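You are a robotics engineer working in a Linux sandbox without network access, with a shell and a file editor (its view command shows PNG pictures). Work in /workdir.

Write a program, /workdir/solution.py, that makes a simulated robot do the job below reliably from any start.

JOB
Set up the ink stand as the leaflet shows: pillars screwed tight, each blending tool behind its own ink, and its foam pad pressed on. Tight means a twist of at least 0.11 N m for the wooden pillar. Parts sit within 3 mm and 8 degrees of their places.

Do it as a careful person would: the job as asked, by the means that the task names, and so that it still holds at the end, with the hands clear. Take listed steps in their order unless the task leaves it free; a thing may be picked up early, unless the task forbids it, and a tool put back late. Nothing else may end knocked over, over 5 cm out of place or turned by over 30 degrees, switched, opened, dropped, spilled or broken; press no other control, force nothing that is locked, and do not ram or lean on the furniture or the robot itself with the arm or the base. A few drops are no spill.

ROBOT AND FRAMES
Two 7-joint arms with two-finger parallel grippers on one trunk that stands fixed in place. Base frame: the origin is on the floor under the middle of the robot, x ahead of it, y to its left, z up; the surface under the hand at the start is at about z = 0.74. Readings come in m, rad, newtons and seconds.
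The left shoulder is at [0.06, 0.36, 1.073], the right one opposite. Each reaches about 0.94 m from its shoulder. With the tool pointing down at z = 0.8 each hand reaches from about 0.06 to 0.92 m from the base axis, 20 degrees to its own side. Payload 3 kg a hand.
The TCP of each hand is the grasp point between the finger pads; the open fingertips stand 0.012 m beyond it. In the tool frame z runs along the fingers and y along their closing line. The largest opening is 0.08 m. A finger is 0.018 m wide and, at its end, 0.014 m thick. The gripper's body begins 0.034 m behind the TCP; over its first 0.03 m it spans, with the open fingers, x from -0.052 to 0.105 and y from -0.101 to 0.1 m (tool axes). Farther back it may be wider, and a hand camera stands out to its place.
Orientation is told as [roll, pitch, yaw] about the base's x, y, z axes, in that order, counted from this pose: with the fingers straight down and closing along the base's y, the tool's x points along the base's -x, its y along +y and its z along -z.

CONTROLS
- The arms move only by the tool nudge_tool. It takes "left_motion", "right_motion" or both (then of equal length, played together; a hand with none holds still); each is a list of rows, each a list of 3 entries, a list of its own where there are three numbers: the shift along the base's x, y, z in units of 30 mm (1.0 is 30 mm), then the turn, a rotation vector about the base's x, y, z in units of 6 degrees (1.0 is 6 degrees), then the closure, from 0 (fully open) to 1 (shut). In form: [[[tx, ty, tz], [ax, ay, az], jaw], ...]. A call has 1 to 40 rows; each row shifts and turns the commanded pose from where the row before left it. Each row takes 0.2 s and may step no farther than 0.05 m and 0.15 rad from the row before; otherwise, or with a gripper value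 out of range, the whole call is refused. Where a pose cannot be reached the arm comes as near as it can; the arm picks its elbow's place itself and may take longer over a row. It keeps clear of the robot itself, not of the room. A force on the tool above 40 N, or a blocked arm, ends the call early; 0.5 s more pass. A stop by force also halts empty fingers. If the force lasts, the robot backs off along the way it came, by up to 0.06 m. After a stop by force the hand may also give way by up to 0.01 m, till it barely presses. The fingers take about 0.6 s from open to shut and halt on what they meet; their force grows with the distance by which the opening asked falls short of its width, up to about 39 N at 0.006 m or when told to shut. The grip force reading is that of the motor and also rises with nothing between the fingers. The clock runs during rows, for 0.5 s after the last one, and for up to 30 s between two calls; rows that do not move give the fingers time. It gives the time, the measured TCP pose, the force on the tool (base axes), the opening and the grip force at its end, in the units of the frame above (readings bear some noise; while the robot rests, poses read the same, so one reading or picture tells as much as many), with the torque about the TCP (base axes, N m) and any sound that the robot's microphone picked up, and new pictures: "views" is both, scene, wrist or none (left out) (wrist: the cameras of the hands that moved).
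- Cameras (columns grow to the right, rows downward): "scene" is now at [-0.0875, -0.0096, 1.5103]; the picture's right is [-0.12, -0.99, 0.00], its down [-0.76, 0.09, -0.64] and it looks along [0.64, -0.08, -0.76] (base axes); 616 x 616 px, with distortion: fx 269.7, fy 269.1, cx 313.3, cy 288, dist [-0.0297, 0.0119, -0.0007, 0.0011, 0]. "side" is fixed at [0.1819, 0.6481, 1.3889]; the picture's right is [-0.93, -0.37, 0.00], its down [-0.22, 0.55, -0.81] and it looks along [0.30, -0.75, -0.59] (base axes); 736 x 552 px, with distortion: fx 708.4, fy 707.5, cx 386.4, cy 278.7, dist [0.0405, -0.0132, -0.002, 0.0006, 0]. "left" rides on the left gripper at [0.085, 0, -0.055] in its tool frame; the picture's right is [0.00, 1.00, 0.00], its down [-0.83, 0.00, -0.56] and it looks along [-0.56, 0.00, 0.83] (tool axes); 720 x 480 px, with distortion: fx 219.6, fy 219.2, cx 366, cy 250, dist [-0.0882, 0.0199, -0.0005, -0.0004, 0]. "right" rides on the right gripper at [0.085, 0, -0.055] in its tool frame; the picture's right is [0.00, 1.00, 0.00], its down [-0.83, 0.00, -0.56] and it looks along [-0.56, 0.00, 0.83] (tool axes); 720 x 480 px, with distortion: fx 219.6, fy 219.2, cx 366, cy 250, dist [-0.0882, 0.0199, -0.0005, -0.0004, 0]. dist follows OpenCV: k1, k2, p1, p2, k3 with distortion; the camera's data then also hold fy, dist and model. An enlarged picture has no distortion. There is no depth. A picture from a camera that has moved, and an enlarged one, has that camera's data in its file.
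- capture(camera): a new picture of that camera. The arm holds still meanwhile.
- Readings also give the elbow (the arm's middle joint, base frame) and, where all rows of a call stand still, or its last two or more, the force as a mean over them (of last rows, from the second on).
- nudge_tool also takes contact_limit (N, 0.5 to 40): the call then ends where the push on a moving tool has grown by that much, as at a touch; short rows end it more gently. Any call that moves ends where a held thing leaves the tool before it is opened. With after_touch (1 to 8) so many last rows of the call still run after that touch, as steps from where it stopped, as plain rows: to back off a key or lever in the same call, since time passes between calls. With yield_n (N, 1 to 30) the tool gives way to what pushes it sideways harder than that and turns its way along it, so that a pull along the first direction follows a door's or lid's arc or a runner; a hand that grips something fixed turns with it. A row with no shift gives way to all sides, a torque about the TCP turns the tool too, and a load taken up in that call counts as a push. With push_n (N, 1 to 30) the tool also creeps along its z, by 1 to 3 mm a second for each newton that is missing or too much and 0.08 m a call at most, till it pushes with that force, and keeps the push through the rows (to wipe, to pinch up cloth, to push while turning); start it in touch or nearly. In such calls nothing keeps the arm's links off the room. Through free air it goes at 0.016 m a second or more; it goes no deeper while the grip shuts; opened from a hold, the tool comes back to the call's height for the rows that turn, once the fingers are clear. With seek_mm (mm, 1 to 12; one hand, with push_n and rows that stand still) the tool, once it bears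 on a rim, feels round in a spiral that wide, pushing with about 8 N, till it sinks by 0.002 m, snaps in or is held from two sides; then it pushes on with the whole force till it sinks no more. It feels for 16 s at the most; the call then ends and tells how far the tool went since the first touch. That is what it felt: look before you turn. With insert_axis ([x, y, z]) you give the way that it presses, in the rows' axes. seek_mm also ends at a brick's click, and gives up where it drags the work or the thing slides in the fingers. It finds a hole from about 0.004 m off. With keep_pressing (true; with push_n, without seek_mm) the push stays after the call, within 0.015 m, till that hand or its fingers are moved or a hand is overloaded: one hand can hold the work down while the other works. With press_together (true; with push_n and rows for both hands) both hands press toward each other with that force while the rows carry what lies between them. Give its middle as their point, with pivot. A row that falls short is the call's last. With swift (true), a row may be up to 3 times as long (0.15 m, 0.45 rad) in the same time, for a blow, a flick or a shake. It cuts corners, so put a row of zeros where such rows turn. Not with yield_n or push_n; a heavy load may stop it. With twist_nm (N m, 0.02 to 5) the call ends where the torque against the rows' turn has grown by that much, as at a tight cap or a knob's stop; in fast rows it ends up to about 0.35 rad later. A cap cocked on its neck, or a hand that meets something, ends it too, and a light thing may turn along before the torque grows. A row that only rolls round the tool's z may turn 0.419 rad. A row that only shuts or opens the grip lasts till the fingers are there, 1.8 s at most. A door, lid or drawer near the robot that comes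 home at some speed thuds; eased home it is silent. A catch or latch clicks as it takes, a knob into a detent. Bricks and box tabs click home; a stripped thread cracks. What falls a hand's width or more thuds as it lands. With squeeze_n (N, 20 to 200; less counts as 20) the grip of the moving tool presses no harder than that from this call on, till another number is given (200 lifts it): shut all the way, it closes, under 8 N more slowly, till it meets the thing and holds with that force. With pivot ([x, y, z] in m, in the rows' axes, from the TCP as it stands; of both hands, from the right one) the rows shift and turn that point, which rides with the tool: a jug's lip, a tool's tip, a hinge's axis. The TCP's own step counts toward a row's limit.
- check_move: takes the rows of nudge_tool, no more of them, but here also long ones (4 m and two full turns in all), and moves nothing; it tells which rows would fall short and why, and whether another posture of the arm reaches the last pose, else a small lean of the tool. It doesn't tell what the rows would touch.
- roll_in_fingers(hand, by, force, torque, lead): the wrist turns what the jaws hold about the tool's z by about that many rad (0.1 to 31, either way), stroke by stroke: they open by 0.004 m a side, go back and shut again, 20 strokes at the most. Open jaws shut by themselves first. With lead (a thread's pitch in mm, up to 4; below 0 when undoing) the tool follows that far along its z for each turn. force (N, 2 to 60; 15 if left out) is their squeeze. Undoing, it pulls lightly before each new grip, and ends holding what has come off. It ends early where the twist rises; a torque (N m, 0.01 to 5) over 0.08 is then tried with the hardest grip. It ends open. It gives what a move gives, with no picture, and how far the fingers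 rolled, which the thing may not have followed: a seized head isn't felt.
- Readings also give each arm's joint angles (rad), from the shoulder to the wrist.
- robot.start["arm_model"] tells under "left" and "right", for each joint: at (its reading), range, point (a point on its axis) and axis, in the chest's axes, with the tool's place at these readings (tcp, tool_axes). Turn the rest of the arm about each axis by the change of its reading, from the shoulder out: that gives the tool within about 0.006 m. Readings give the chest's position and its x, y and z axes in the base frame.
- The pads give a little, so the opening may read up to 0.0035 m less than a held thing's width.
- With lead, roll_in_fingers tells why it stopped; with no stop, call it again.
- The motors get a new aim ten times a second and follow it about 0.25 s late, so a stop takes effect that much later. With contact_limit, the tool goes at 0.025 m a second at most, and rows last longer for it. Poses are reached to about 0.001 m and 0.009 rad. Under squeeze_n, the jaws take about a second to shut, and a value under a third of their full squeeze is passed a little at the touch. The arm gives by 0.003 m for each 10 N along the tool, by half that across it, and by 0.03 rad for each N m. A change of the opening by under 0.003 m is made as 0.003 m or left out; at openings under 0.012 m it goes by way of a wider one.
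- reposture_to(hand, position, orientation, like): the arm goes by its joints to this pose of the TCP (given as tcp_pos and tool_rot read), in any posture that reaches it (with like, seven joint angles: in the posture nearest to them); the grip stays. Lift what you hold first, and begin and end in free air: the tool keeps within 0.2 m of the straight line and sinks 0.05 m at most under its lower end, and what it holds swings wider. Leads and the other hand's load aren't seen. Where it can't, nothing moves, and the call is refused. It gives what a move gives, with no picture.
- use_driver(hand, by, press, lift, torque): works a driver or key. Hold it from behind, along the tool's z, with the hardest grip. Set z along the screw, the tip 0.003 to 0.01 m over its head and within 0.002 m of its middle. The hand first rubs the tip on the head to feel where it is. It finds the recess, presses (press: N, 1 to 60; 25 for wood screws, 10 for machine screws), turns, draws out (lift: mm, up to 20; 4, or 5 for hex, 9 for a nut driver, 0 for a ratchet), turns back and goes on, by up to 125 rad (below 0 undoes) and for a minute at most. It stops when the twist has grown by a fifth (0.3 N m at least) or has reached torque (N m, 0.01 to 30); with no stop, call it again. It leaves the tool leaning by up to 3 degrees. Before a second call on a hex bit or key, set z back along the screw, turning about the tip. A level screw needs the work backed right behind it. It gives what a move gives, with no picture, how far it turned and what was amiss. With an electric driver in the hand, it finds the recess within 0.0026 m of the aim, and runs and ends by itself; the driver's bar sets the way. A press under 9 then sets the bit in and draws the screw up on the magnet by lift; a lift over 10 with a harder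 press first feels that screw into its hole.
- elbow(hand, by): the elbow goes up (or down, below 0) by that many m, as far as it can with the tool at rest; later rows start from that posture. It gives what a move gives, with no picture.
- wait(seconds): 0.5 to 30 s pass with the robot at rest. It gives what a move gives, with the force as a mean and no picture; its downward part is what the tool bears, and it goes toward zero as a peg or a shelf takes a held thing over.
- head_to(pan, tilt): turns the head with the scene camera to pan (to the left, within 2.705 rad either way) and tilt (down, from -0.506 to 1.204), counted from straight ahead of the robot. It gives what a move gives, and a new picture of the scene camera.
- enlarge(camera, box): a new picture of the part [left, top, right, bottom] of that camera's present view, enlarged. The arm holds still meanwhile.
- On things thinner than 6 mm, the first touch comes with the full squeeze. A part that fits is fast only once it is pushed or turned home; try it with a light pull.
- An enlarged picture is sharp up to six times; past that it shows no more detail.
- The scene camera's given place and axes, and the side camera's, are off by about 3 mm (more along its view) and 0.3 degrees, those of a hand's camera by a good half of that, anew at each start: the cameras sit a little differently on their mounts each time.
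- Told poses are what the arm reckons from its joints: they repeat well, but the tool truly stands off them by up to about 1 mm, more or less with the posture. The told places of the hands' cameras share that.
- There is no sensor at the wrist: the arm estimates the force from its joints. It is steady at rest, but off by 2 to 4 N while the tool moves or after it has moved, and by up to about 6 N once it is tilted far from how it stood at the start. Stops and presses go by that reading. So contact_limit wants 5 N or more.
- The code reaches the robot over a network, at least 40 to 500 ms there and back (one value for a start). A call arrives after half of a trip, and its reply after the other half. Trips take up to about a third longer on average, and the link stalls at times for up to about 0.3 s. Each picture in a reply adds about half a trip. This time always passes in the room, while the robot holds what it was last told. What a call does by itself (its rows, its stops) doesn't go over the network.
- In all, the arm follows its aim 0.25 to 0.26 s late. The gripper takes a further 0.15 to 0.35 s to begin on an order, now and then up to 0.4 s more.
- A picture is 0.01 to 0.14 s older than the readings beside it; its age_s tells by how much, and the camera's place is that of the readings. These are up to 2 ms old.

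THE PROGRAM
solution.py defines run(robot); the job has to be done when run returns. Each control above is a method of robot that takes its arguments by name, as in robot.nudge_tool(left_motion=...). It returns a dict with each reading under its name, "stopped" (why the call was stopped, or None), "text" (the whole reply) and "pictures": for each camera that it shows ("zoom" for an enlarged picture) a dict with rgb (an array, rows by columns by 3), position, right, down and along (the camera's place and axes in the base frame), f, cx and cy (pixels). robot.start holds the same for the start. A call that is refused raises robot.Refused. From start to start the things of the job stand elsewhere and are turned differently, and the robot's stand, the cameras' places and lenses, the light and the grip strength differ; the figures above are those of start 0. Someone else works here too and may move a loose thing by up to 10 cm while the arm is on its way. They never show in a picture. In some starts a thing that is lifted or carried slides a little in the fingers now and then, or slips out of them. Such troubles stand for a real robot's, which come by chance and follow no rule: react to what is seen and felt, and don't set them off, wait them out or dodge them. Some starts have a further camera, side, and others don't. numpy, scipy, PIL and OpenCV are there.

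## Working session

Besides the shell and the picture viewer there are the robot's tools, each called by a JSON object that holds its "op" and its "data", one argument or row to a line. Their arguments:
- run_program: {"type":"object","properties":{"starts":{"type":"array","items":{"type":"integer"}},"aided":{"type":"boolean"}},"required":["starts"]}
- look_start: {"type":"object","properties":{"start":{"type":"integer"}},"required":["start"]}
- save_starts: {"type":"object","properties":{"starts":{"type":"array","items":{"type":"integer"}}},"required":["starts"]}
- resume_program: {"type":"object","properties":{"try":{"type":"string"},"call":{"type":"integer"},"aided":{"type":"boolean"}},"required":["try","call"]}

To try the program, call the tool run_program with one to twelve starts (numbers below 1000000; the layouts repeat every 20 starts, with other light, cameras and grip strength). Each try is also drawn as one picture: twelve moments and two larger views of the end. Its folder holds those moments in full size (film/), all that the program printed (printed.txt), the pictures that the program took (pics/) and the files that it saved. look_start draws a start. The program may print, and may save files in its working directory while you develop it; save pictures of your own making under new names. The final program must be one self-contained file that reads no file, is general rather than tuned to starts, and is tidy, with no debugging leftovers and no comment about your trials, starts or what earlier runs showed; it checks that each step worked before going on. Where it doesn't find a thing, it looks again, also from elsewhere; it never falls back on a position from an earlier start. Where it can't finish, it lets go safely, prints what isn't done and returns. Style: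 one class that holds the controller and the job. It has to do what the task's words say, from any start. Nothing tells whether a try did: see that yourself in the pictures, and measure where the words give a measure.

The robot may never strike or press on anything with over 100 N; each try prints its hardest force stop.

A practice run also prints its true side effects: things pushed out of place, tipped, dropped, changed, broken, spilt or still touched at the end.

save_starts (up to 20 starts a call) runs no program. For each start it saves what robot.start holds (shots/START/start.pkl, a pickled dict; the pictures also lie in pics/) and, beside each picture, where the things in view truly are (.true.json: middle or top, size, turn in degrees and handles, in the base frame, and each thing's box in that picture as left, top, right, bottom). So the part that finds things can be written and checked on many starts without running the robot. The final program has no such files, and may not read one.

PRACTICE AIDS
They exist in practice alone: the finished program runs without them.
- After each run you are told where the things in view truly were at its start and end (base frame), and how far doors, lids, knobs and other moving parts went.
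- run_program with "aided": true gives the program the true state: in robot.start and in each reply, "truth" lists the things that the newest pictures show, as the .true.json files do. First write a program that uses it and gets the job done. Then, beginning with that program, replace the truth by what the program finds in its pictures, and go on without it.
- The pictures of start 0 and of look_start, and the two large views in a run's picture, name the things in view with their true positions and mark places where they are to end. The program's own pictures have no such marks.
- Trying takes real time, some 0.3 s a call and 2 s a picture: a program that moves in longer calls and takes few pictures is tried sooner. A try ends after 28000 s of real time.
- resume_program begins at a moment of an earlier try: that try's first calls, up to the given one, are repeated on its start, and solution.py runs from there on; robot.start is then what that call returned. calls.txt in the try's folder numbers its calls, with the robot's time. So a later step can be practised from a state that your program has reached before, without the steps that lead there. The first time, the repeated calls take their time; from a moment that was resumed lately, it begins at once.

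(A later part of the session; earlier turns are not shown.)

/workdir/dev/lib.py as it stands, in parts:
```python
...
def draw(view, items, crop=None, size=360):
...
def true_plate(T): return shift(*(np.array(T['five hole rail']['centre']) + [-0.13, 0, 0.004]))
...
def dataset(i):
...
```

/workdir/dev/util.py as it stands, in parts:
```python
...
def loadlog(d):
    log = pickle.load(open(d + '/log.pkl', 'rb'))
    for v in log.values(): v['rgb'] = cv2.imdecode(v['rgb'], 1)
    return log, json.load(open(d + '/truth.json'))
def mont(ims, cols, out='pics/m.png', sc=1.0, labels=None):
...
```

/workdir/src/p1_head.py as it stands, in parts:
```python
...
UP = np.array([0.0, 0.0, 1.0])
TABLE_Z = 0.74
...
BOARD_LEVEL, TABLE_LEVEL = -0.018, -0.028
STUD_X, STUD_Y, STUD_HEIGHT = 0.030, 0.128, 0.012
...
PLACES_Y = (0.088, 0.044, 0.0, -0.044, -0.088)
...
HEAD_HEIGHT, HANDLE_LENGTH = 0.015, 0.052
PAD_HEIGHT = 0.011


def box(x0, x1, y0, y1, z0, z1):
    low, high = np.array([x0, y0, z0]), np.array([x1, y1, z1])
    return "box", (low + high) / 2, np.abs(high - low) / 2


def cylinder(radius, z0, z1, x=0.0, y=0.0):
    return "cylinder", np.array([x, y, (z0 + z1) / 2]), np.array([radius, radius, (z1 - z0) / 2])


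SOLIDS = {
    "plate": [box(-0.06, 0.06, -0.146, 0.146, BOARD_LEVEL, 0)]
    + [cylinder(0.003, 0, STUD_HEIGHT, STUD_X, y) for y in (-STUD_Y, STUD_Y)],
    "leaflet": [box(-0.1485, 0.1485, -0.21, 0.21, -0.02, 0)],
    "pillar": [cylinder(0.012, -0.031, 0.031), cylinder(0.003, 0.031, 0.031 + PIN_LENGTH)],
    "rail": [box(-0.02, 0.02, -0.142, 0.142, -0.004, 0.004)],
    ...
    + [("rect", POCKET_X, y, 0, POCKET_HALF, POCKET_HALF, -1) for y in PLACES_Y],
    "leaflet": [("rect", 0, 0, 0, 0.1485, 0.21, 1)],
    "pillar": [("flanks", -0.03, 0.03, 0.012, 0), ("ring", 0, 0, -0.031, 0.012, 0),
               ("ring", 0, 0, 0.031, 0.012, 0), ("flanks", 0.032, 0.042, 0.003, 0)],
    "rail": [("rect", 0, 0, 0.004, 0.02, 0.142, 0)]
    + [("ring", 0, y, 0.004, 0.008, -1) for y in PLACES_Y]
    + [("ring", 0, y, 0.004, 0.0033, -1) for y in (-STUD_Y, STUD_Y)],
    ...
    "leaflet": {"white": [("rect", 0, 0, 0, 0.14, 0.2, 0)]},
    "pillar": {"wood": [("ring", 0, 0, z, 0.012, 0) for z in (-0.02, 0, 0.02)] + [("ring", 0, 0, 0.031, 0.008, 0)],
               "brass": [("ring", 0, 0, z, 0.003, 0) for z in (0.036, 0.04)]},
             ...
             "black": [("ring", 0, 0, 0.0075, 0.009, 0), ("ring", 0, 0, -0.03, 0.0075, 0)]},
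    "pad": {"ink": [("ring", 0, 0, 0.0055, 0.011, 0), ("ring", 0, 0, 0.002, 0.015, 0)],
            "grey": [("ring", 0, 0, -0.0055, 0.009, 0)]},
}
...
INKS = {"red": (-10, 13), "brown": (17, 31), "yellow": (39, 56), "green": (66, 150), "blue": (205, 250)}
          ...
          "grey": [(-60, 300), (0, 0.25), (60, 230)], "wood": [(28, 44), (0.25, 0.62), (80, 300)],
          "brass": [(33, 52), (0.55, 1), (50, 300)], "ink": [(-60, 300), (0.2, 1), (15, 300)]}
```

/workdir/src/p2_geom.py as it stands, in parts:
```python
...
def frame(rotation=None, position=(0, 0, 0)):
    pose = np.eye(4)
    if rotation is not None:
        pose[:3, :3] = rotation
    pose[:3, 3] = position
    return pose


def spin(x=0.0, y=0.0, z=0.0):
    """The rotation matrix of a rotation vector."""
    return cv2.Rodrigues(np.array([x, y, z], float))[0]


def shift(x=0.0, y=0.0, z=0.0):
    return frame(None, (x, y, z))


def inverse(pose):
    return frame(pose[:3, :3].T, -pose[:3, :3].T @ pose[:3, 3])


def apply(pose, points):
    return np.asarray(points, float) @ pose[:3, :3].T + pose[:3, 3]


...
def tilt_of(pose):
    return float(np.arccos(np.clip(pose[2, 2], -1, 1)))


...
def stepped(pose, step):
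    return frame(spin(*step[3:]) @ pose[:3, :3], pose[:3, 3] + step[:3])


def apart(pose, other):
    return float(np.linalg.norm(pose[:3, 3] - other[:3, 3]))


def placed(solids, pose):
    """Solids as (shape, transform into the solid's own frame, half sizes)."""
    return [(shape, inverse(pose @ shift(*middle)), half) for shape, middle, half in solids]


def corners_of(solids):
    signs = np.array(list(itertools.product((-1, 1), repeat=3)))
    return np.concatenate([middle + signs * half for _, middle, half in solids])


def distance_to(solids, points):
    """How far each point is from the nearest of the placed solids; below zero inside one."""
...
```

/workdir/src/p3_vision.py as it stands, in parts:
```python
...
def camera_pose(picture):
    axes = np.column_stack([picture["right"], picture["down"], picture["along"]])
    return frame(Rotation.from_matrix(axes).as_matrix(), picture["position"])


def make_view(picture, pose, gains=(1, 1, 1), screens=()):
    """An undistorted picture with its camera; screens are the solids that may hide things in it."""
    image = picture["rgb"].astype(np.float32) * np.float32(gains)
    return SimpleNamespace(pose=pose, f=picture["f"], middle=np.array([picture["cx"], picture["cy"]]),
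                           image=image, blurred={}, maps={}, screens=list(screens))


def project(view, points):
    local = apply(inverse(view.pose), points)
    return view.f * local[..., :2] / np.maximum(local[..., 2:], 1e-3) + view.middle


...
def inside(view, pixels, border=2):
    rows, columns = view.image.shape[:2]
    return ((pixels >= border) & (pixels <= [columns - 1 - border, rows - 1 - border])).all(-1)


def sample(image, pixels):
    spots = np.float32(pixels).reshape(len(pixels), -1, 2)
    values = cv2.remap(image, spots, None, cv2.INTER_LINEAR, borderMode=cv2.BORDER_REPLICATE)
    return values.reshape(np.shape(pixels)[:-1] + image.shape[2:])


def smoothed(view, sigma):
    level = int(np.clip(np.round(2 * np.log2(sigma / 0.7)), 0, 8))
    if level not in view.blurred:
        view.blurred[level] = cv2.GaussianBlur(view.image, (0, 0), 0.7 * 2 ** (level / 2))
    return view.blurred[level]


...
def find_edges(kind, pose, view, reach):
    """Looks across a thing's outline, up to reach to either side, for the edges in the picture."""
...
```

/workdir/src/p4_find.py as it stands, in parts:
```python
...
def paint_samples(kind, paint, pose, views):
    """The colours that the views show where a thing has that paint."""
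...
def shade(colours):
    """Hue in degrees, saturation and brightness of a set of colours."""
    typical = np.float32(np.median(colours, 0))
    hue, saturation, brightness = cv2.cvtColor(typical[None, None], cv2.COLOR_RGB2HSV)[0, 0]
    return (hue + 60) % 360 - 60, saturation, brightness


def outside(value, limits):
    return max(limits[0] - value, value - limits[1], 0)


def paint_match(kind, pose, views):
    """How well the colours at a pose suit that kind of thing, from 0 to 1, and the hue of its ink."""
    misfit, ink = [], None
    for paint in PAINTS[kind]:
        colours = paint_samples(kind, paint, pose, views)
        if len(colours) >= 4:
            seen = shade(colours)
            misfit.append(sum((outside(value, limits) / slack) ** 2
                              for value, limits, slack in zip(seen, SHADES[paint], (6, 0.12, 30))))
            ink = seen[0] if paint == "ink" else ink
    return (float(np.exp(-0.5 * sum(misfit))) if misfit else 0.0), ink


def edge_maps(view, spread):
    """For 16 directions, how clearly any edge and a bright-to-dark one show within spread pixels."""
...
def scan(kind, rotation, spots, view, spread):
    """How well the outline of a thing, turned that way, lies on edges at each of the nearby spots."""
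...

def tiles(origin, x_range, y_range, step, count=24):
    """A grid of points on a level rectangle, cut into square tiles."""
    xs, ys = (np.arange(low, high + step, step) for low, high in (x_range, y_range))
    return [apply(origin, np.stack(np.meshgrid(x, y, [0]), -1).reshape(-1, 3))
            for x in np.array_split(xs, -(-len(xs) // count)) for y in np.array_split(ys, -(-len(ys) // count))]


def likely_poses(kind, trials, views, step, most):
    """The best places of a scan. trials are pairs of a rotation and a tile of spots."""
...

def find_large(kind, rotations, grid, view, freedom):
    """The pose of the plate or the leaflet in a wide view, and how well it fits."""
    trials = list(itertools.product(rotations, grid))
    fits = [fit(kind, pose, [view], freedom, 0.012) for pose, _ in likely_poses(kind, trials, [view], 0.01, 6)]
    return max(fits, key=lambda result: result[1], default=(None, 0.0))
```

View /workdir/pics/m.png

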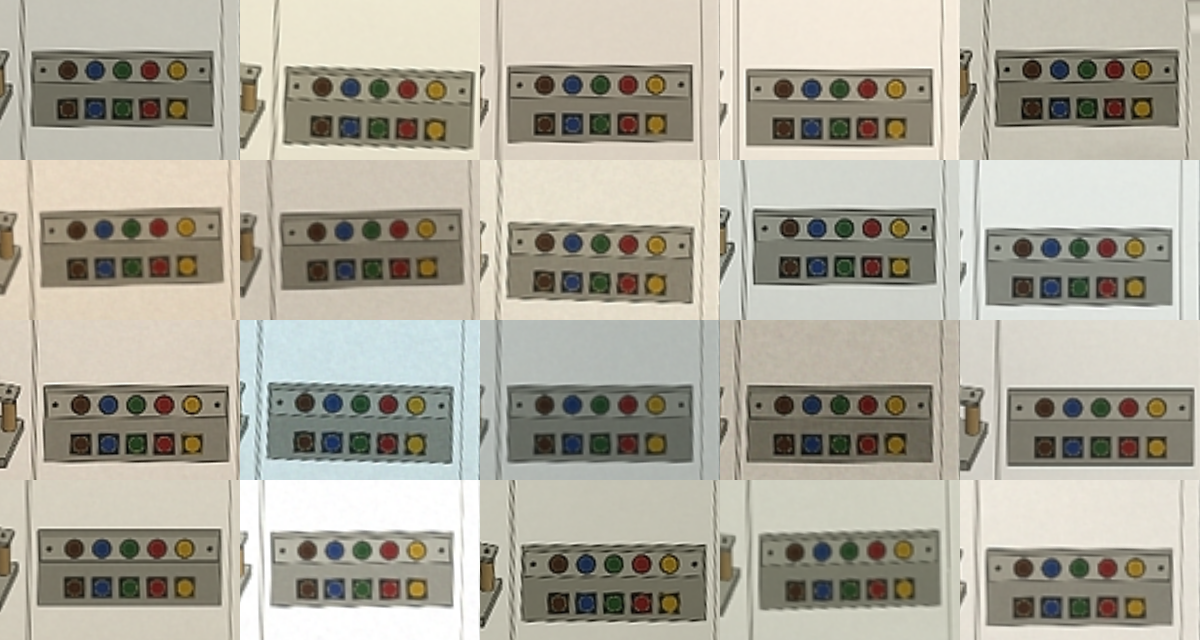

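```bash
cd /workdir && cat > /tmp/a.py <<'E'
import sys,time; sys.path.insert(0,'dev')
from lib import *
for i in (14,10,2):
    log,T=loadlog(f'data/{i}')
    p=log['leaflet']; v=make_view(p,camera_pose(p)); P=true_plate(T)
    L,ql=find_large('leaflet',[P[:3,:3]@spin(z=a)@spin(y=-np.pi/3) for a in np.arange(-.4,.41,.05)],tiles(P@shift(z=.102),(.15,.5),(-.35,.35),.01,36),v,[.02,.02,.001,.002,.01,.1])
    for name,ts,f in (('x',np.arange(-.16,.16,.0002),lambda t:[(t,-.155+d,0) for d in (-.006,.007)]),('y',np.arange(-.22,.22,.0002),lambda t:[(-.096,t,0)])):
        pr=np.array([sample(smoothed(v,.7),project(v,apply(L,f(t)))).mean() for t in ts]); g=np.gradient(cv2.GaussianBlur(pr[:,None],(0,0),2)[:,0])
        pk=[k for k in range(3,len(g)-3) if abs(g[k])>2 and abs(g[k])==np.abs(g[k-3:k+4]).max()]
        print(i,name,[(round(ts[k],4).item(),int(np.sign(g[k]))) for k in pk if name=='x' or ts[k]<-.095 or ts[k]>.198])
E
python /tmp/a.py
```

```text
14 x [(-0.1512, -1), (-0.1476, 1), (-0.099, -1), (-0.0908, -1), (-0.0842, 1), (-0.0818, 1), (-0.0732, -1), (-0.0626, -1), (-0.0526, 1), (-0.0084, -1), (-0.0062, 1), (0.0172, -1), (0.0194, -1), (0.0242, 1), (0.0326, 1), (0.0418, -1), (0.044, 1), (0.0558, -1), (0.0596, 1), (0.0626, -1), (0.0672, -1), (0.0688, 1), (0.072, 1), (0.125, -1), (0.127, 1), (0.157, -1)]
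14 y [(-0.2154, 1), (-0.2122, -1), (-0.2098, 1), (-0.2012, -1), (-0.1984, 1), (-0.187, -1), (-0.182, 1), (-0.1764, 1), (-0.1738, -1), (-0.1676, -1), (-0.1416, 1), (-0.1356, 1), (-0.1104, -1), (-0.1082, 1), (-0.1008, -1)]
10 x [(-0.1568, 1), (-0.1508, -1), (-0.149, 1), (-0.1112, -1), (-0.1074, -1), (-0.0966, 1), (-0.087, -1), (-0.0776, 1), (-0.0724, 1), (-0.0276, -1), (-0.0254, 1), (-0.023, -1), (-0.02, 1), (-0.0176, -1), (-0.0148, 1), (0.0144, -1), (0.0162, -1), (0.0194, 1), (0.029, 1), (0.0332, -1), (0.0414, 1), (0.0426, 1), (0.0436, 1), (0.0472, -1), (0.0488, -1), (0.0548, 1), (0.0568, 1), (0.0594, 1), (0.1084, -1), (0.111, 1), (0.1168, -1), (0.1186, 1), (0.1492, -1)]
10 y [(-0.2194, 1), (-0.2116, -1), (-0.2094, 1), (-0.2064, -1), (-0.1788, -1), (-0.1128, 1), (-0.11, -1), (-0.1082, 1), (-0.1032, -1), (-0.1002, 1), (0.199, -1), (0.2004, 1), (0.209, -1)]
2 x [(-0.1572, 1), (-0.1514, -1), (-0.1494, 1), (-0.1114, -1), (-0.108, -1), (-0.0972, 1), (-0.0874, -1), (-0.0784, 1), (-0.0728, 1), (-0.0302, -1), (-0.0282, 1), (-0.0262, -1), (-0.0242, 1), (-0.022, -1), (-0.02, 1), (-0.0178, -1), (-0.0148, 1), (0.0124, -1), (0.0146, -1), (0.018, -1), (0.0198, 1), (0.0238, -1), (0.0292, 1), (0.0326, -1), (0.0396, 1), (0.0416, 1), (0.0446, -1), (0.0506, 1), (0.0574, 1), (0.1074, -1), (0.1094, -1), (0.1162, 1), (0.1488, -1)]
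2 y [(-0.2096, 1), (-0.2012, -1), (-0.1992, 1), (-0.1962, -1), (-0.1026, 1), (-0.0996, -1), (-0.097, 1), (0.198, 1), (0.2094, -1), (0.2114, 1), (0.219, -1)]
```

```bash
cd /workdir && python - <<'E'
s=open('src/p1_head.py').read()
s=s.replace("PAD_HEIGHT = 0.011\n","PAD_HEIGHT = 0.011\nDRAWING_SCALE = 0.3135\n")
s=s.replace('''    "pillar": [cylinder(0.012''','''    "drawing": [],
    "pillar": [cylinder(0.012''')
s=s.replace('''    "leaflet": [("rect", 0, 0, 0, 0.1485, 0.21, 1)],
''','''    "leaflet": [("rect", 0, 0, 0, 0.1485, 0.21, 1)],
    "drawing": [("rect", 0, 0, 0, 0.06 * DRAWING_SCALE, 0.146 * DRAWING_SCALE, -1)]
    + [("ring", x * DRAWING_SCALE, y * DRAWING_SCALE, 0, 0.016 * DRAWING_SCALE, 0)
       for x in (STUD_X, POCKET_X) for y in PLACES_Y],
''')
s=s.replace('''    "pillar": {"wood"''','''    "drawing": {},
    "pillar": {"wood"''')
open('src/p1_head.py','w').write(s)
s=open('src/p4_find.py').read()
s=s.replace("return (float(np.exp(-0.5 * sum(misfit))) if misfit else 0.0), ink","return float(np.exp(-0.5 * sum(misfit))), ink")
a=s.index('def find_large')
s=s[:a]+'''def find_flat(kind, rotations, grid, step, view, axes=np.eye(3)):
    """The pose of a flat shape whose middle lies somewhere on the grid, and how well it fits."""
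    trials = list(itertools.product(rotations, grid))
    fits = [fit(kind, pose, [view], [2 * step, 2 * step, 0.001, 0.002, 0.002, 0.1], 1.2 * step, axes)
            for pose, _ in likely_poses(kind, trials, [view], step, 6)]
    return max(fits, key=lambda result: result[1], default=(None, 0.0))


def name_inks(hues):
    """Gives each of up to five hues an ink of its own; None where no ink is left that suits it."""
    def misfit(hue, ink):
        return 5.0 if hue is None else outside(hue, INKS[ink]) + 0.01 * abs(hue - np.mean(INKS[ink]))

    best = min(itertools.permutations(INKS, len(hues)), key=lambda inks: sum(min(m, 15) for m in map(misfit, hues, inks)))
    return [ink if misfit(hue, ink) < 10 else None for hue, ink in zip(hues, best)]


def read_order(leaflet, view):
    """The inks from left to right in the leaflet's drawing from above, or None."""
    rotations = [leaflet[:3, :3] @ spin(z=angle) for angle in (-0.06, 0, 0.06)]
    grid = tiles(leaflet, (-0.14, 0.14), (-0.19, 0.19), 0.002, 50)
    drawing, quality = find_flat("drawing", rotations, grid, 0.002, view, leaflet[:3, :3])
    if quality < 0.5:
        return None

    def colours(x, y):
        spots = [(x + dx, y + dy, 0) for dx in (-0.004, 0, 0.004) for dy in (-0.004, 0, 0.004)]
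        return sample(view.image, project(view, apply(drawing, DRAWING_SCALE * np.array(spots))))

    grey = np.median(np.concatenate([colours(POCKET_X, y) for y in (-STUD_Y, STUD_Y)]), 0)
    pads, cubes = (name_inks([shade(colours(x, y) / grey)[0] for y in PLACES_Y]) for x in (STUD_X, POCKET_X))
    return pads if pads == cubes and None not in pads else None
'''
open('src/p4_find.py','w').write(s)
E
cat > /tmp/a.py <<'E'
import sys,time; sys.path.insert(0,'dev')
from lib import *
for i in range(20):
    log,T=loadlog(f'data/{i}'); t=time.time()
    p=log['table']; v=make_view(p,camera_pose(p))
    P,q=find_flat('plate',[spin(z=a) for a in np.arange(-.6,.61,.075)],tiles(shift(z=.768),(.3,.85),(-.35,.35),.01,36),.01,v)
    L,ql=find_flat('leaflet',[P[:3,:3]@spin(z=a)@spin(y=-np.pi/3) for a in np.arange(-.4,.41,.05)],tiles(P@shift(z=.102),(.15,.5),(-.35,.35),.01,36),.01,v)
    p=log['leaflet']; v2=make_view(p,camera_pose(p))
    print(i,read_order(L,v2),round(time.time()-t,1))
E
python /tmp/a.py
```

```text
0 ['brown', 'blue', 'green', 'red', 'yellow'] 1.8
1 ['brown', 'blue', 'green', 'red', 'yellow'] 1.9
2 ['brown', 'blue', 'green', 'red', 'yellow'] 1.8
3 ['brown', 'blue', 'green', 'red', 'yellow'] 1.7
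4 ['brown', 'blue', 'green', 'red', 'yellow'] 1.7
5 ['brown', 'blue', 'green', 'red', 'yellow'] 1.8
6 ['brown', 'blue', 'green', 'red', 'yellow'] 1.8
7 ['brown', 'blue', 'green', 'red', 'yellow'] 1.9
8 ['brown', 'blue', 'green', 'red', 'yellow'] 1.9
9 ['brown', 'blue', 'green', 'red', 'yellow'] 1.8
10 ['brown', 'blue', 'green', 'red', 'yellow'] 1.9
11 ['brown', 'blue', 'green', 'red', 'yellow'] 1.8
12 ['brown', 'blue', 'green', 'red', 'yellow'] 1.8
13 ['brown', 'blue', 'green', 'red', 'yellow'] 1.9
14 ['brown', 'blue', 'green', 'red', 'yellow'] 1.8
15 ['brown', 'blue', 'green', 'red', 'yellow'] 1.9
16 ['brown', 'blue', 'green', 'red', 'yellow'] 1.9
17 ['brown', 'blue', 'green', 'red', 'yellow'] 1.9
18 ['brown', 'blue', 'green', 'red', 'yellow'] 1.9
19 ['brown', 'blue', 'green', 'red', 'yellow'] 1.9
```

```bash
cd /workdir && cat >> src/p1_head.py <<'E'

# How each kind of thing may lie: its tilt, and the turn after which it looks the same again.
RESTS = {"rail": [(0, np.pi)], "pillar": [(0, 0), (np.pi / 2, 2 * np.pi)],
         "cube": [(0, np.pi / 2), (np.pi / 2, 2 * np.pi), (np.pi, np.pi / 2)],
         "tool": [(0, 0), (1.42, 2 * np.pi), (np.pi, 0)],
         "pad": [(0, 0), (np.pi / 2, 2 * np.pi), (np.pi, 0)]}
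E
cat >> src/p4_find.py <<'E'


def surface_under(solids, points):
    """The height of the topmost of the level solids at each point."""
    level = np.full(len(points), -np.inf)
    for solid in solids:
        pose = inverse(solid[1])
        if tilt_of(pose) < 0.1:
            over = distance_to([solid], np.c_[points[:, :2], np.full(len(points), pose[2, 3])]) < 0
            level[over] = np.maximum(level[over], pose[2, 3] + solid[2][2])
    return level


def foot_depth(kind, rotation):
    return -(corners_of(SOLIDS[kind]) @ rotation[2]).min()


def refine(kind, guess, views, reach=0.004):
    """Fits a loose thing in all six motions; where it fits poorly, also from other leans."""
    views = [view for view in views if inside(view, project(view, guess[:3, 3]), 5)]
    freedom = [0.006, 0.006, 0.006, 0.2, 0.2, 0.2] if kind != "rail" else [0.006] * 3 + [0.05] * 3
    best = fit(kind, guess, views, freedom, reach)
    if 0.2 < best[1] < 0.7 and kind != "rail":
        for angle in np.arange(6) * np.pi / 3:
            leaning = stepped(guess, np.array([0, 0, 0, 0.35 * np.cos(angle), 0.35 * np.sin(angle), 0]))
            best = max(best, fit(kind, leaning, views, freedom, reach), key=lambda result: result[1])
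    return best


def sightings(kind, rests, grid, ground, views, most):
    """Things of one kind that the views seem to show on the ground, with their merit and hue."""
    trials = []
    for spots in grid:
        spots = np.c_[spots[:, :2], surface_under(ground, spots)]
        for tilt, period in rests:
            for yaw in np.arange(0, max(period, 0.01), np.pi / (60 if kind == "rail" else 12)):
                rotation = spin(z=yaw) @ spin(y=tilt)
                height = HEAD_HEIGHT / 2 if kind == "tool" and tilt == 0 else foot_depth(kind, rotation)
                trials.append((rotation, spots + height * UP))
    seen = []
    for pose, view in likely_poses(kind, trials, views, 0.003, most):
        pose, quality = fit(kind, pose, [view], [0.004, 0.004, 0.003, 0.1, 0.1, 0.15])
        if quality > 0.25:
            pose, quality = refine(kind, pose, views)
            match, hue = paint_match(kind, pose, views)
            seen.append(SimpleNamespace(kind=kind, pose=pose, merit=quality * match, hue=hue, q=quality))
    return seen


def distinct(seen, taken):
    """The best of the sightings that run neither into each other nor into the solids taken."""
    chosen, taken = [], list(taken)
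    for thing in sorted(seen, key=lambda thing: -thing.merit):
        core = apply(thing.pose, np.r_[0.45 * corners_of(SOLIDS[thing.kind][:1]), [[0, 0, 0]]])
        if thing.merit > 0.3 and distance_to(taken, core).min() > 0:
            chosen.append(thing)
            taken += placed(SOLIDS[thing.kind], thing.pose)
    return chosen
E
cat > /tmp/a.py <<'E'
import sys,time; sys.path.insert(0,'dev')
from lib import *
from multiprocessing import Pool
cv2.setNumThreads(1)
def job(i):
    V,T,PL,log=dataset(i); t=time.time(); P=PL['right']
    views=[V[k] for k in V if k.startswith('over') or k in('cal_right_0',)]
    ground=placed([box(-1,1,-1,1,-.1,TABLE_LEVEL),box(-.13,.17,-.37,.37,TABLE_LEVEL,BOARD_LEVEL),SOLIDS['plate'][0],box(.038,.152,.203,.357,BOARD_LEVEL,.044)],P)
    grid=tiles(P,(-.22,.28),(-.58,.58),.003); seen=[]; ts=[]
    for kind,n in (('rail',1),('pillar',2),('cube',5),('tool',5),('pad',5)):
        seen+=sightings(kind,RESTS[kind][:2 if kind=='pillar' else 1],grid,ground,views,4*n+6); ts.append(round(time.time()-t,1))
    out=f'{i} {ts}\n'; ch=distinct(seen,[])
    for kind in RESTS:
        out+='  '+kind
        for s in ch:
            if s.kind!=kind: continue
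            d,n=min([(np.linalg.norm(s.pose[:3,3]-t['centre']-UP*.0265*(kind=='tool')),n) for n,t in T.items() if kind in n],default=(0,None))
            out+=f' | {s.merit:.2f}'+(f' {d*1000:.1f}mm'+(f' t{np.degrees(tilt_of(s.pose)):.0f}/{T[n]["tilt"]}' if abs(np.degrees(tilt_of(s.pose))-T[n]['tilt'])>4 else '') if n and d<.01 else f' {"X" if n else ""}{(s.pose[:3,3]-P[:3,3]).round(3)} t{np.degrees(tilt_of(s.pose)):.0f}')
        out+='\n'
    return out
with Pool(2) as p:
    for o in p.imap(job,map(int,sys.argv[1:])): print(o,end='')
E
OMP_NUM_THREADS=1 OPENBLAS_NUM_THREADS=1 python /tmp/a.py 0 1 2 3 4 5
```

```text
0 [30.4, 43.7, 52.7, 55.4, 57.0]
  rail | 0.79 4.0mm t13/0
  pillar | 0.86 [ 0.13  -0.251 -0.006] t90 | 0.56 [-0.002  0.196  0.013] t21 | 0.35 [0.001 0.22  0.016] t2
  cube | 0.96 0.8mm | 0.95 1.2mm | 0.95 1.3mm | 0.94 1.2mm | 0.82 2.0mm t13/22
  tool | 0.95 0.6mm | 0.94 0.4mm | 0.93 0.8mm t6/0 | 0.90 0.6mm | 0.86 1.6mm
  pad | 0.96 3.3mm | 0.91 1.0mm | 0.91 1.2mm | 0.89 1.4mm | 0.89 0.7mm | 0.59 X[ 0.152  0.363 -0.008] t26 | 0.51 X[ 0.158  0.328 -0.006] t24
1 [29.7, 42.2, 50.5, 53.8, 55.7]
  rail | 0.78 3.0mm | 0.42 X[ 0.139  0.041 -0.013] t4
  pillar | 0.87 [ 0.113 -0.183 -0.009] t86 | 0.86 [ 0.109 -0.323 -0.005] t91 | 0.64 [-0.017  0.267  0.017] t2
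  cube | 0.94 1.4mm | 0.93 1.7mm | 0.91 1.6mm | 0.90 2.0mm | 0.88 1.7mm
  tool | 0.95 1.4mm | 0.94 1.4mm | 0.93 1.9mm | 0.91 1.6mm | 0.88 2.5mm | 0.61 X[-0.187  0.207 -0.022] t20
  pad | 0.94 1.8mm | 0.92 1.1mm | 0.92 0.4mm | 0.91 1.0mm | 0.89 1.2mm | 0.61 X[ 0.153  0.304 -0.012] t23 | 0.43 X[ 0.158  0.329 -0.009] t14 | 0.34 X[ 0.158  0.364 -0.013] t6
2 [30.9, 43.7, 53.4, 56.2, 58.1]
  rail | 0.83 2.0mm | 0.39 X[ 0.138 -0.087 -0.013] t5
  pillar | 0.92 [ 0.13  -0.3    0.016] t1 | 0.89 [ 0.131 -0.225  0.014] t1 | 0.65 [-0.017  0.265  0.01 ] t2
  cube | 0.90 2.1mm | 0.89 1.2mm t7/0 | 0.88 1.8mm | 0.86 0.8mm | 0.80 0.9mm
  tool | 0.93 1.4mm t6/0 | 0.92 0.9mm | 0.89 1.6mm | 0.88 0.9mm | 0.85 2.0mm | 0.33 X[ 0.161  0.204 -0.01 ] t17
  pad | 0.95 2.4mm | 0.94 0.7mm | 0.92 0.8mm t6/0 | 0.90 0.3mm t6/0 | 0.89 0.6mm t13/0 | 0.60 X[ 0.161 -0.293 -0.015] t19 | 0.60 X[ 0.152  0.362 -0.007] t25 | 0.44 X[ 0.155  0.298 -0.012] t19 | 0.43 X[ 0.159  0.327 -0.007] t24
3 [29.1, 41.9, 51.8, 54.8, 56.8]
  rail | 0.75 6.8mm t14/0 | 0.34 X[ 0.142 -0.088 -0.016] t5
  pillar | 0.95 [ 0.13  -0.301  0.016] t1 | 0.82 [ 0.132 -0.254 -0.008] t90 | 0.53 [-0.019  0.205  0.009] t20 | 0.53 [-0.021  0.281  0.013] t1
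  cube | 0.90 1.4mm | 0.89 2.7mm t4/0 | 0.89 3.0mm | 0.87 1.1mm | 0.84 2.1mm
  tool | 0.89 2.1mm | 0.88 3.0mm t6/0 | 0.73 2.6mm t7/0 | 0.64 X[ 0.154  0.359 -0.01 ] t16
  pad | 0.93 1.6mm | 0.89 0.1mm t9/0 | 0.88 0.4mm | 0.87 X[0.064 0.304 0.051] t6 | 0.86 1.2mm t4/0 | 0.86 1.0mm | 0.81 X[0.124 0.33  0.052] t6 | 0.63 X[ 0.161 -0.294 -0.016] t15 | 0.59 X[ 0.151  0.3   -0.01 ] t14 | 0.45 X[ 0.16   0.332 -0.012] t15 | 0.42 X[ 0.154  0.234 -0.008] t13
4 [31.8, 44.0, 52.4, 55.2, 56.7]
  rail | 0.64 8.2mm t6/0
  pillar | 0.89 [ 0.129 -0.333 -0.005] t91 | 0.76 [ 0.105 -0.403 -0.018] t92
  cube | 0.96 0.6mm | 0.95 1.1mm | 0.93 1.6mm | 0.93 1.1mm | 0.84 3.7mm
  tool | 0.91 1.0mm | 0.91 1.4mm t5/0 | 0.91 1.2mm | 0.88 1.3mm | 0.85 1.3mm | 0.67 X[ 0.153  0.353 -0.012] t12 | 0.32 X[ 0.158  0.233 -0.01 ] t15
  pad | 0.93 2.0mm | 0.92 2.2mm t7/0 | 0.90 1.5mm | 0.90 0.8mm t5/0 | 0.90 1.8mm t15/0 | 0.45 X[ 0.159  0.325 -0.007] t24
5 [32.0, 44.5, 52.6, 55.3, 57.1]
  rail | 0.79 0.9mm | 0.62 X[ 0.133  0.04  -0.012] t10
  pillar | 0.91 [ 0.131 -0.225  0.014] t1 | 0.87 [ 0.141 -0.329 -0.007] t92 | 0.58 [-0.018  0.205  0.011] t21 | 0.52 [-0.016  0.23   0.015] t2
  cube | 0.93 1.6mm | 0.90 2.8mm | 0.89 1.5mm | 0.88 0.5mm | 0.85 0.9mm
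  tool | 0.93 0.9mm t6/0 | 0.92 0.4mm | 0.91 1.0mm t5/0 | 0.85 1.1mm
  pad | 0.95 3.5mm | 0.91 1.5mm t5/0 | 0.91 1.3mm t5/0 | 0.89 1.5mm t7/0 | 0.89 1.2mm t13/0 | 0.87 X[0.065 0.254 0.053] t4 | 0.58 X[ 0.152  0.3   -0.01 ] t20 | 0.39 X[ 0.161  0.332 -0.013] t13
```

```bash
cd /workdir && python - <<'E'
s=open('src/p4_find.py').read()
a=s.index('def tiles'); b=s.index('def name_inks')
s=s[:a]+'''def busy(view, spots, spread):
    """Which spots have edges of every direction around them, as any small thing has."""
    if "busy" not in view.maps:
        size = round(0.06 * view.f / (view.pose[2, 3] - TABLE_Z))
        groups = edge_maps(view, spread)[0, :8].reshape((4, 2) + view.image.shape[:2]).max(1)
        view.maps["busy"] = np.sort([cv2.blur(group, (size, size)) for group in groups], 0)[1]
    return sample(view.maps["busy"], project(view, spots)) > 4


def tiles(origin, x_range, y_range, step, count=36):
    """A grid of points on a rectangle, cut into square tiles."""
    xs, ys = (np.arange(low, high + step, step) for low, high in (x_range, y_range))
    return [apply(origin, np.stack(np.meshgrid(x, y, [0]), -1).reshape(-1, 3))
            for x in np.array_split(xs, -(-len(xs) // count)) for y in np.array_split(ys, -(-len(ys) // count))]


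def likely_poses(kind, stances, grid, views, step, most):
    """Tries a thing at each spot of the grid in each stance; gives the best poses with their views."""
    peaks = []
    for tile in grid:
        middle = tile.mean(0)
        showing = [view for view in views if inside(view, project(view, tile[::7])).mean() > 0.3]
        for view in sorted(showing, key=lambda v: np.linalg.norm(v.pose[:3, 3] - middle))[:2]:
            spread = max(1, round(0.5 * step * view.f / (view.pose[2, 3] - TABLE_Z)))
            spots = tile[busy(view, tile + 0.015 * UP, spread)]
            for stance in stances if len(spots) else ():
                scores = scan(kind, stance[:3, :3], spots + stance[:3, 3], view, spread)
                while scores.max() > 0.3:
                    spot = spots[scores.argmax()]
                    peaks.append((scores.max(), shift(*spot) @ stance, view))
                    scores[np.linalg.norm(spots - spot, axis=1) < 8 * step] = 0
    chosen = []
    for _, pose, view in sorted(peaks, key=lambda peak: -peak[0])[:30 * most]:
        crowd = sum(apart(pose, other) < 8 * step for other, _ in chosen)
        if len(chosen) < most and crowd < 3 and paint_match(kind, pose, [view])[0] > 0.1:
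            chosen.append((pose, view))
    return chosen


def find_flat(kind, rotations, grid, step, view, axes=np.eye(3)):
    """The pose of a flat shape whose middle lies somewhere on the grid, and how well it fits."""
    fits = [fit(kind, pose, [view], [2 * step, 2 * step, 0.001, 0.002, 0.002, 0.1], 1.2 * step, axes)
            for pose, _ in likely_poses(kind, list(map(frame, rotations)), grid, [view], step, 6)]
    return max(fits, key=lambda result: result[1], default=(None, 0.0))


'''+s[b:]
a=s.index('def refine'); b=s.index('def distinct')
s=s[:a]+'''def refine(kind, guess, views, reach=0.004):
    """Fits a loose thing in all six motions; where it fits poorly, also from other leans."""
    views = [view for view in views if inside(view, project(view, guess[:3, 3]), 5)]
    turn = {"rail": 0.02, "pad": 0.05, "tool": 0.05}.get(kind, 0.2)
    freedom = [0.006] * 3 + [turn] * 3
    best = fit(kind, guess, views, freedom, reach)
    if 0.2 < best[1] < 0.8 and kind != "rail":
        for angle in np.arange(6) * np.pi / 3:
            leaning = stepped(guess, np.array([0, 0, 0, 0.3 * np.cos(angle), 0.3 * np.sin(angle), 0]))
            pose, quality = fit(kind, leaning, views, freedom, reach)
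            if quality > best[1] + 0.03:
                best = pose, quality
    return best


def sightings(kind, rests, region, ground, views, most):
    """Things of one kind that the views seem to show on the ground, with their merit and hue."""
    step, turn = (0.006, np.pi / 36) if kind == "rail" else (0.003, np.pi / 12)
    grid = [np.c_[tile[:, :2], surface_under(ground, tile)] for tile in tiles(*region, step)]
    stances = []
    for tilt, period in rests:
        height = HEAD_HEIGHT / 2 if kind == "tool" and tilt == 0 else foot_depth(kind, spin(y=tilt))
        stances += [frame(spin(z=yaw) @ spin(y=tilt), height * UP) for yaw in np.arange(0, max(period, turn), turn)]
    seen = []
    for pose, view in likely_poses(kind, stances, grid, views, step, most):
        pose, quality = fit(kind, pose, [view], [0.004, 0.004, 0.003, 0.03, 0.03, 0.15], 1.3 * step)
        if quality > 0.25:
            pose, quality = refine(kind, pose, views)
            match, hue = paint_match(kind, pose, views)
            seen.append(SimpleNamespace(kind=kind, pose=pose, merit=quality * match, hue=hue))
    return seen


'''+s[b:]
open('src/p4_find.py','w').write(s)
s=open('src/p1_head.py').read()
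s=s.replace('''    "pad": {"ink": [("ring", 0, 0, 0.0055, 0.011, 0), ("ring", 0, 0, 0.002, 0.015, 0)],
''','''    "pad": {"ink": [("ring", 0, 0, 0.0047, 0.011, 0), ("ring", 0, 0, 0.002, 0.015, 0)],
            "foam": [("ring", 0, 0, 0.0047, 0.011, 0)],
''')
s=s.replace('''"ink": [(-60, 300), (0.2, 1), (15, 300)]}''','''"ink": [(-60, 300), (0.25, 1), (15, 300)],
          "foam": [(-60, 300), (0.3, 1), (70, 300)]}''')
open('src/p1_head.py','w').write(s)
s=open('/tmp/a.py').read()
s=s.replace("grid=tiles(P,(-.22,.28),(-.58,.58),.003)","grid=(P,(-.22,.28),(-.58,.58))").replace("distinct(seen,[])","distinct(seen,ground[2:])")
s=s.replace("    grid=(P","    for v in views: v.screens=ground[2:]\n    grid=(P").replace("box(.038,.152,.203,.357,BOARD_LEVEL,.044)","box(.038,.152,.203,.357,BOARD_LEVEL,.043)")
s=s[:s.index("    for kind in RESTS:")]+'''    for kind in RESTS:
        L=[s for s in ch if s.kind==kind]; N={'rail':1,'pillar':2}.get(kind,5); errs=[]
        inks=name_inks([s.hue for s in L[:N]]) if N==5 else ['']*N
        for s,ink in zip(L[:N],inks):
            if kind=='pillar': continue
            errs.append(min([np.linalg.norm(s.pose[:3,3]-t['centre']-UP*.0265*(kind=='tool')) for n,t in T.items() if kind in n and str(ink) in n],default=9))
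        out+=f' | {kind} '+(f'{L[N-1].merit:.2f}' if len(L)>=N else 'MISS')+(f'>{L[N].merit:.2f}' if len(L)>N else '')+(f' {max(errs)*1000:.0f}mm' if errs else '')
    ims=[]
    for s in [s for s in ch if s.kind=='pillar'][:2]: ims.append(draw(V['over_right_1'],[('pillar',s.pose)],(s.pose[:3,3],.05),170))
    return out,ims
A=[]
with Pool(2) as p:
    for o,ims in p.imap(job,map(int,sys.argv[1:])): print(o); A+=ims
mont(A,10)
'''
s=s.replace("{ts}\\n'","{ts[-1]}'")
open('dev/t_find.py','w').write(s)
E
export OMP_NUM_THREADS=1 OPENBLAS_NUM_THREADS=1; python dev/t_find.py $(seq 0 19)
```

```text
0 33.7 | rail 0.95>0.49 1mm | pillar 0.81>0.67 | cube 0.82 2mm | tool 0.89 2mm | pad 0.88>0.76 3mm
1 32.0 | rail 0.86>0.60 3mm | pillar 0.85>0.63 | cube 0.88 2mm | tool 0.94 2mm | pad 0.87 2mm
2 35.5 | rail 0.87>0.48 1mm | pillar 0.89>0.66 | cube 0.80 2mm | tool 0.89 2mm | pad 0.86>0.56 2mm
3 33.2 | rail 0.87>0.44 1mm | pillar 0.73>0.64 | cube MISS 4mm | tool 0.34 9000mm | pad 0.85>0.83 9000mm
4 35.2 | rail 0.85>0.49 2mm | pillar 0.76>0.62 | cube 0.66 6mm | tool 0.88 3mm | pad 0.87 2mm
5 34.4 | rail 0.94>0.47 1mm | pillar 0.64>0.40 | cube 0.85 3mm | tool 0.89 9000mm | pad 0.86>0.37 3mm
6 36.6 | rail 0.95>0.49 1mm | pillar 0.78>0.58 | cube 0.89 1mm | tool 0.87 9000mm | pad 0.87>0.73 2mm
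7 34.7 | rail 0.89>0.48 2mm | pillar 0.81>0.55 | cube 0.82 1mm | tool 0.86 4mm | pad 0.86>0.69 2mm
8 33.5 | rail 0.89>0.49 1mm | pillar 0.85>0.63 | cube MISS 2mm | tool 0.90 1mm | pad 0.89>0.84 3mm
9 34.2 | rail 0.92>0.50 1mm | pillar 0.90>0.72 | cube 0.86 2mm | tool 0.91 2mm | pad 0.90>0.54 2mm
10 32.8 | rail 0.67>0.47 4mm | pillar 0.66 | cube 0.80 2mm | tool 0.90 3mm | pad 0.85>0.75 3mm
11 33.0 | rail 0.95>0.48 1mm | pillar 0.90>0.66 | cube 0.86 2mm | tool 0.86>0.34 2mm | pad 0.86>0.38 3mm
12 32.8 | rail 0.92>0.49 0mm | pillar 0.85>0.63 | cube 0.81 2mm | tool 0.89 2mm | pad 0.86 3mm
13 33.7 | rail 0.89>0.53 1mm | pillar 0.87>0.68 | cube 0.90 2mm | tool 0.87 2mm | pad 0.82>0.74 3mm
14 32.3 | rail 0.88>0.45 1mm | pillar 0.89>0.65 | cube 0.88 2mm | tool 0.86>0.63 2mm | pad 0.82>0.54 4mm
15 34.5 | rail 0.91>0.61 1mm | pillar 0.60>0.40 | cube MISS 3mm | tool 0.81 5mm | pad 0.83>0.83 9000mm
16 34.4 | rail 0.94>0.38 1mm | pillar 0.86>0.57 | cube 0.75 5mm | tool 0.85 3mm | pad 0.85>0.42 4mm
17 34.5 | rail 0.92>0.63 2mm | pillar 0.64>0.64 | cube 0.78 2mm | tool 0.90 2mm | pad 0.89>0.73 3mm
18 35.5 | rail 0.95>0.43 1mm | pillar 0.65>0.62 | cube 0.88 1mm | tool 0.82 3mm | pad 0.87>0.68 2mm
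19 35.5 | rail 0.91>0.50 1mm | pillar 0.83>0.60 | cube 0.82 3mm | tool 0.91 1mm | pad 0.89>0.36 3mm
```

View /workdir/pics/m.png

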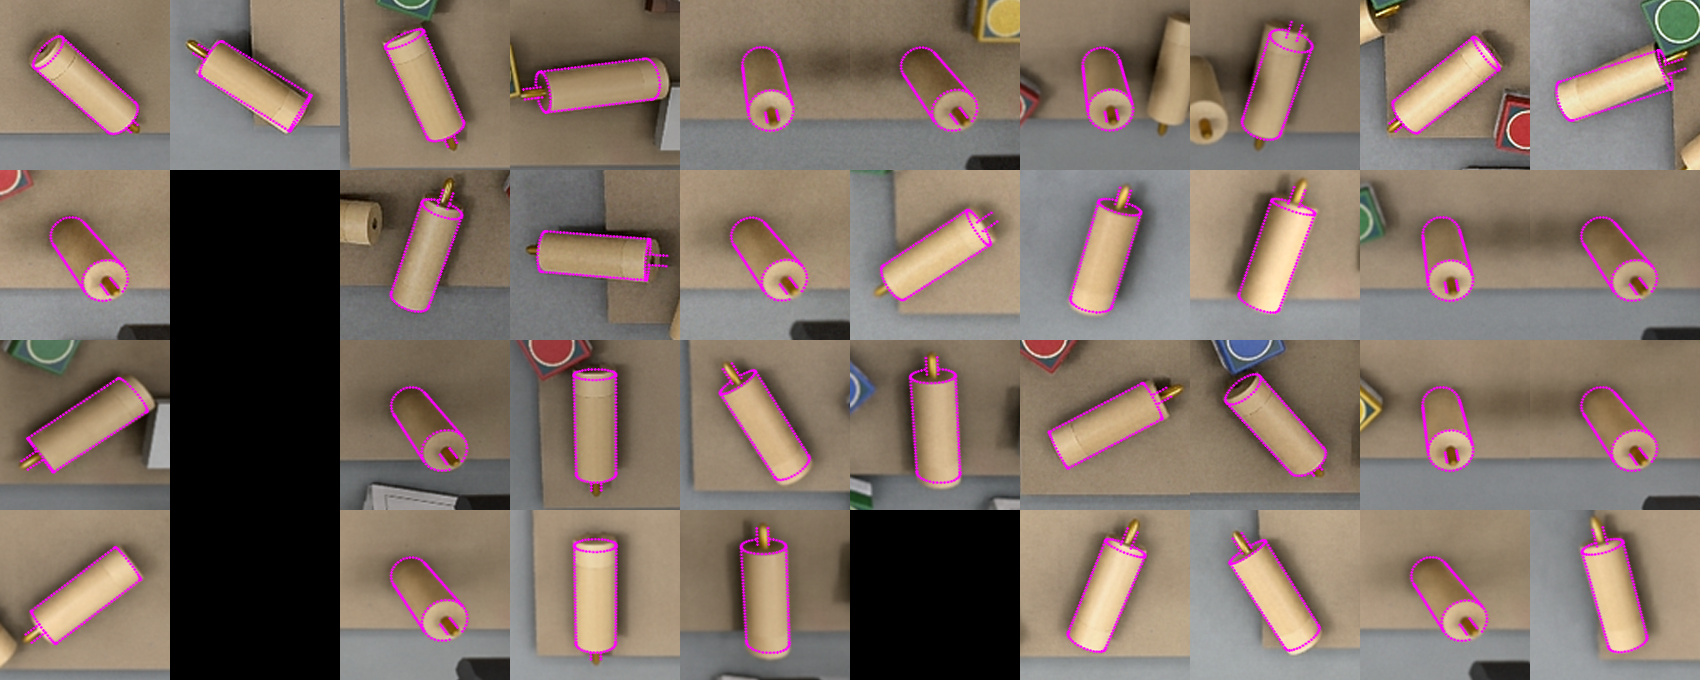

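```bash
cd /workdir && export OMP_NUM_THREADS=1 OPENBLAS_NUM_THREADS=1; cat > /tmp/b.py <<'E'
import sys,time; sys.path.insert(0,'dev')
from lib import *
import cProfile,pstats
cv2.setNumThreads(1)
ims=[]
def job(i):
    V,T,PL,log=dataset(i); P=PL['right']
    views=[V[k] for k in V if k.startswith('over_right') or k.startswith('pillars')]
    ground=placed([box(-1,1,-1,1,-.1,TABLE_LEVEL),box(-.13,.17,-.37,.37,TABLE_LEVEL,BOARD_LEVEL),SOLIDS['plate'][0]],P)
    seen=distinct(sightings('pillar',RESTS['pillar'],(P,(0,.22),(-.5,-.14)),ground,views,10),[])[:2]
    for s in seen:
        res={}
        for v in views[2:]:
            f=find_edges('pillar',s.pose,v,.002)
            if f:
                for k in set(f.index): 
                    m=(f.index==k)&(f.trust>.5)
                    if m.sum()>3: res.setdefault(int(k),[]).append(round(float(np.median(f.offset[m]))*1000,2))
        print(i,round(s.merit,2),round(np.degrees(tilt_of(s.pose))),(s.pose[:3,3]).round(4),res,[np.round(shade(paint_samples('pillar',p,s.pose,views[:2])),2) for p in ('wood','brass')])
        if i in (0,8,14,11): ims.append(draw(V['pillars_1'],[('pillar',s.pose)],(s.pose[:3,3],.052),400))
pr=cProfile.Profile(); pr.enable()
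for i in (0,8,14,11,12,9): job(i)
pr.disable(); pstats.Stats(pr).sort_stats('cumtime').print_stats(16)
mont(ims,4)
E
python /tmp/b.py | cut -c1-220
```

```text
0 0.86 90 [ 0.6615 -0.4494  0.7625] {0: [0.08, 0.12], 1: [0.4, 0.11], 2: [-0.1, 0.06], 3: [-0.16, -0.13]} [array([ 36.66,   0.38, 194.4 ], dtype=float32), array([ 43.32,   0.56, 126.25], dtype=float32)]
0 0.35 89 [ 0.6558 -0.3302  0.762 ] {0: [0.09, 0.11], 1: [-0.02, -0.14], 2: [0.27, 0.81]} [array([ 37.05,   0.33, 203.69], dtype=float32), array([ 36.89,   0.44, 161.66], dtype=float32)]
8 0.86 94 [ 0.5425 -0.4829  0.7531] {0: [0.09, 0.26], 1: [1.23, 0.12], 2: [0.09, -0.07], 3: [-0.68, -0.57]} [array([ 34.17,   0.37, 185.61], dtype=float32), array([ 45.53,   0.61, 160.8 ], dtype=float32)]
8 0.83 89 [ 0.5605 -0.2336  0.7634] {0: [0.2, 0.11], 1: [0.14, -0.51], 2: [0.28, 0.19], 3: [-0.74, -0.47]} [array([ 35.68,   0.31, 237.44], dtype=float32), array([ 41.23,   0.58, 167.84], dtype=float32)]
14 0.95 1 [ 0.7049 -0.2295  0.784 ] {0: [0.01, -0.12], 1: [0.17, 0.46], 2: [-0.16, -0.07], 3: [-0.22, -0.21]} [array([ 35.82,   0.41, 153.63], dtype=float32), array([ 34.84,   0.86, 116.84], dtype=float32)]
14 0.95 1 [ 0.7043 -0.1548  0.7841] {0: [0.01, -0.12], 1: [0.17, 0.5], 2: [-0.07, -0.02], 3: [-0.24, -0.23]} [array([ 34.73,   0.44, 150.49], dtype=float32), array([ 33.05,   0.81, 123.31], dtype=float32)]
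11 0.96 2 [ 0.6552 -0.2555  0.7827] {0: [0.04, -0.04], 1: [0.12, 0.37], 2: [-0.13, -0.2], 3: [-0.22, -0.23]} [array([ 33.2 ,   0.44, 129.29], dtype=float32), array([ 35.85,   0.87, 116.58], dtype=float32)]
11 0.86 91 [ 0.635  -0.3664  0.7611] {0: [0.18, 0.15], 1: [0.17, 0.26], 2: [0.03, -0.04], 3: [-0.25]} [array([ 36.33,   0.37, 172.71], dtype=float32), array([ 37.13,   0.69, 122.78], dtype=float32)]
12 0.86 94 [ 0.6568 -0.2745  0.7641] {0: [-0.02, 0.01], 1: [0.95, -0.09], 2: [0.16, 0.09], 3: [-1.04, -0.08]} [array([ 35.11,   0.35, 198.3 ], dtype=float32), array([ 40.93,   0.58, 142.91], dtype=float32)]
12 0.82 90 [ 0.6455 -0.4057  0.7628] {0: [0.11, 0.09], 1: [0.34, 0.16], 2: [-0.01, -0.34], 3: [-0.35, -0.61]} [array([ 34.34,   0.36, 192.39], dtype=float32), array([ 42.32,   0.7 , 147.07], dtype=float32)]
9 0.94 1 [ 0.6539 -0.2047  0.7853] {0: [-0.14, -0.25], 1: [0.04, 0.12], 2: [-0.15, -0.04], 3: [-0.31, -0.35]} [array([ 35.65,   0.43, 137.62], dtype=float32), array([ 32.99,   0.75, 115.11], dtype=float32)]
9 0.91 1 [ 0.6539 -0.2791  0.7852] {0: [-0.1, -0.28], 1: [-0.05, 0.22], 2: [-0.1, -0.09], 3: [-0.34, -0.31]} [array([ 36.13,   0.4 , 138.14], dtype=float32), array([ 34.72,   0.8 , 115.06], dtype=float32)]
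         10038309 function calls (10038193 primitive calls) in 36.058 seconds

   Ordered by: cumulative time
   List reduced from 350 to 16 due to restriction <16>

   ncalls  tottime  percall  cumtime  percall filename:lineno(function)
        6    0.002    0.000   36.058    6.010 /tmp/b.py:6(job)
        6    0.004    0.001   34.523    5.754 /workdir/src/p4_find.py:182(sightings)
      324    0.071    0.000   17.839    0.055 /workdir/src/p3_vision.py:159(fit)
       60    0.007    0.000   16.771    0.280 /workdir/src/p4_find.py:167(refine)
        6    0.135    0.022   16.361    2.727 /workdir/src/p4_find.py:96(likely_poses)
     6720    2.787    0.000   16.068    0.002 /workdir/src/p3_vision.py:106(find_edges)
     8640    0.022    0.000   16.031    0.002 /workdir/src/p3_vision.py:164(<genexpr>)
     3425    5.736    0.002    9.670    0.003 /workdir/src/p4_find.py:65(scan)
    10153    0.776    0.000    9.586    0.001 /workdir/src/p3_vision.py:76(outline)
   286096    8.521    0.000    8.521    0.000 {method 'reduce' of 'numpy.ufunc' objects}
      144    0.006    0.000    5.948    0.041 /workdir/src/p4_find.py:80(busy)
    27730    0.031    0.000    5.852    0.000 {method 'mean' of 'numpy.ndarray' objects}
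     3443    0.555    0.000    5.768    0.002 /workdir/src/p4_find.py:45(edge_maps)
     6900    1.296    0.000    5.743    0.001 /workdir/src/p3_vision.py:98(contrast)
    42346    1.417    0.000    4.633    0.000 /workdir/src/p3_vision.py:47(edge_samples)
```

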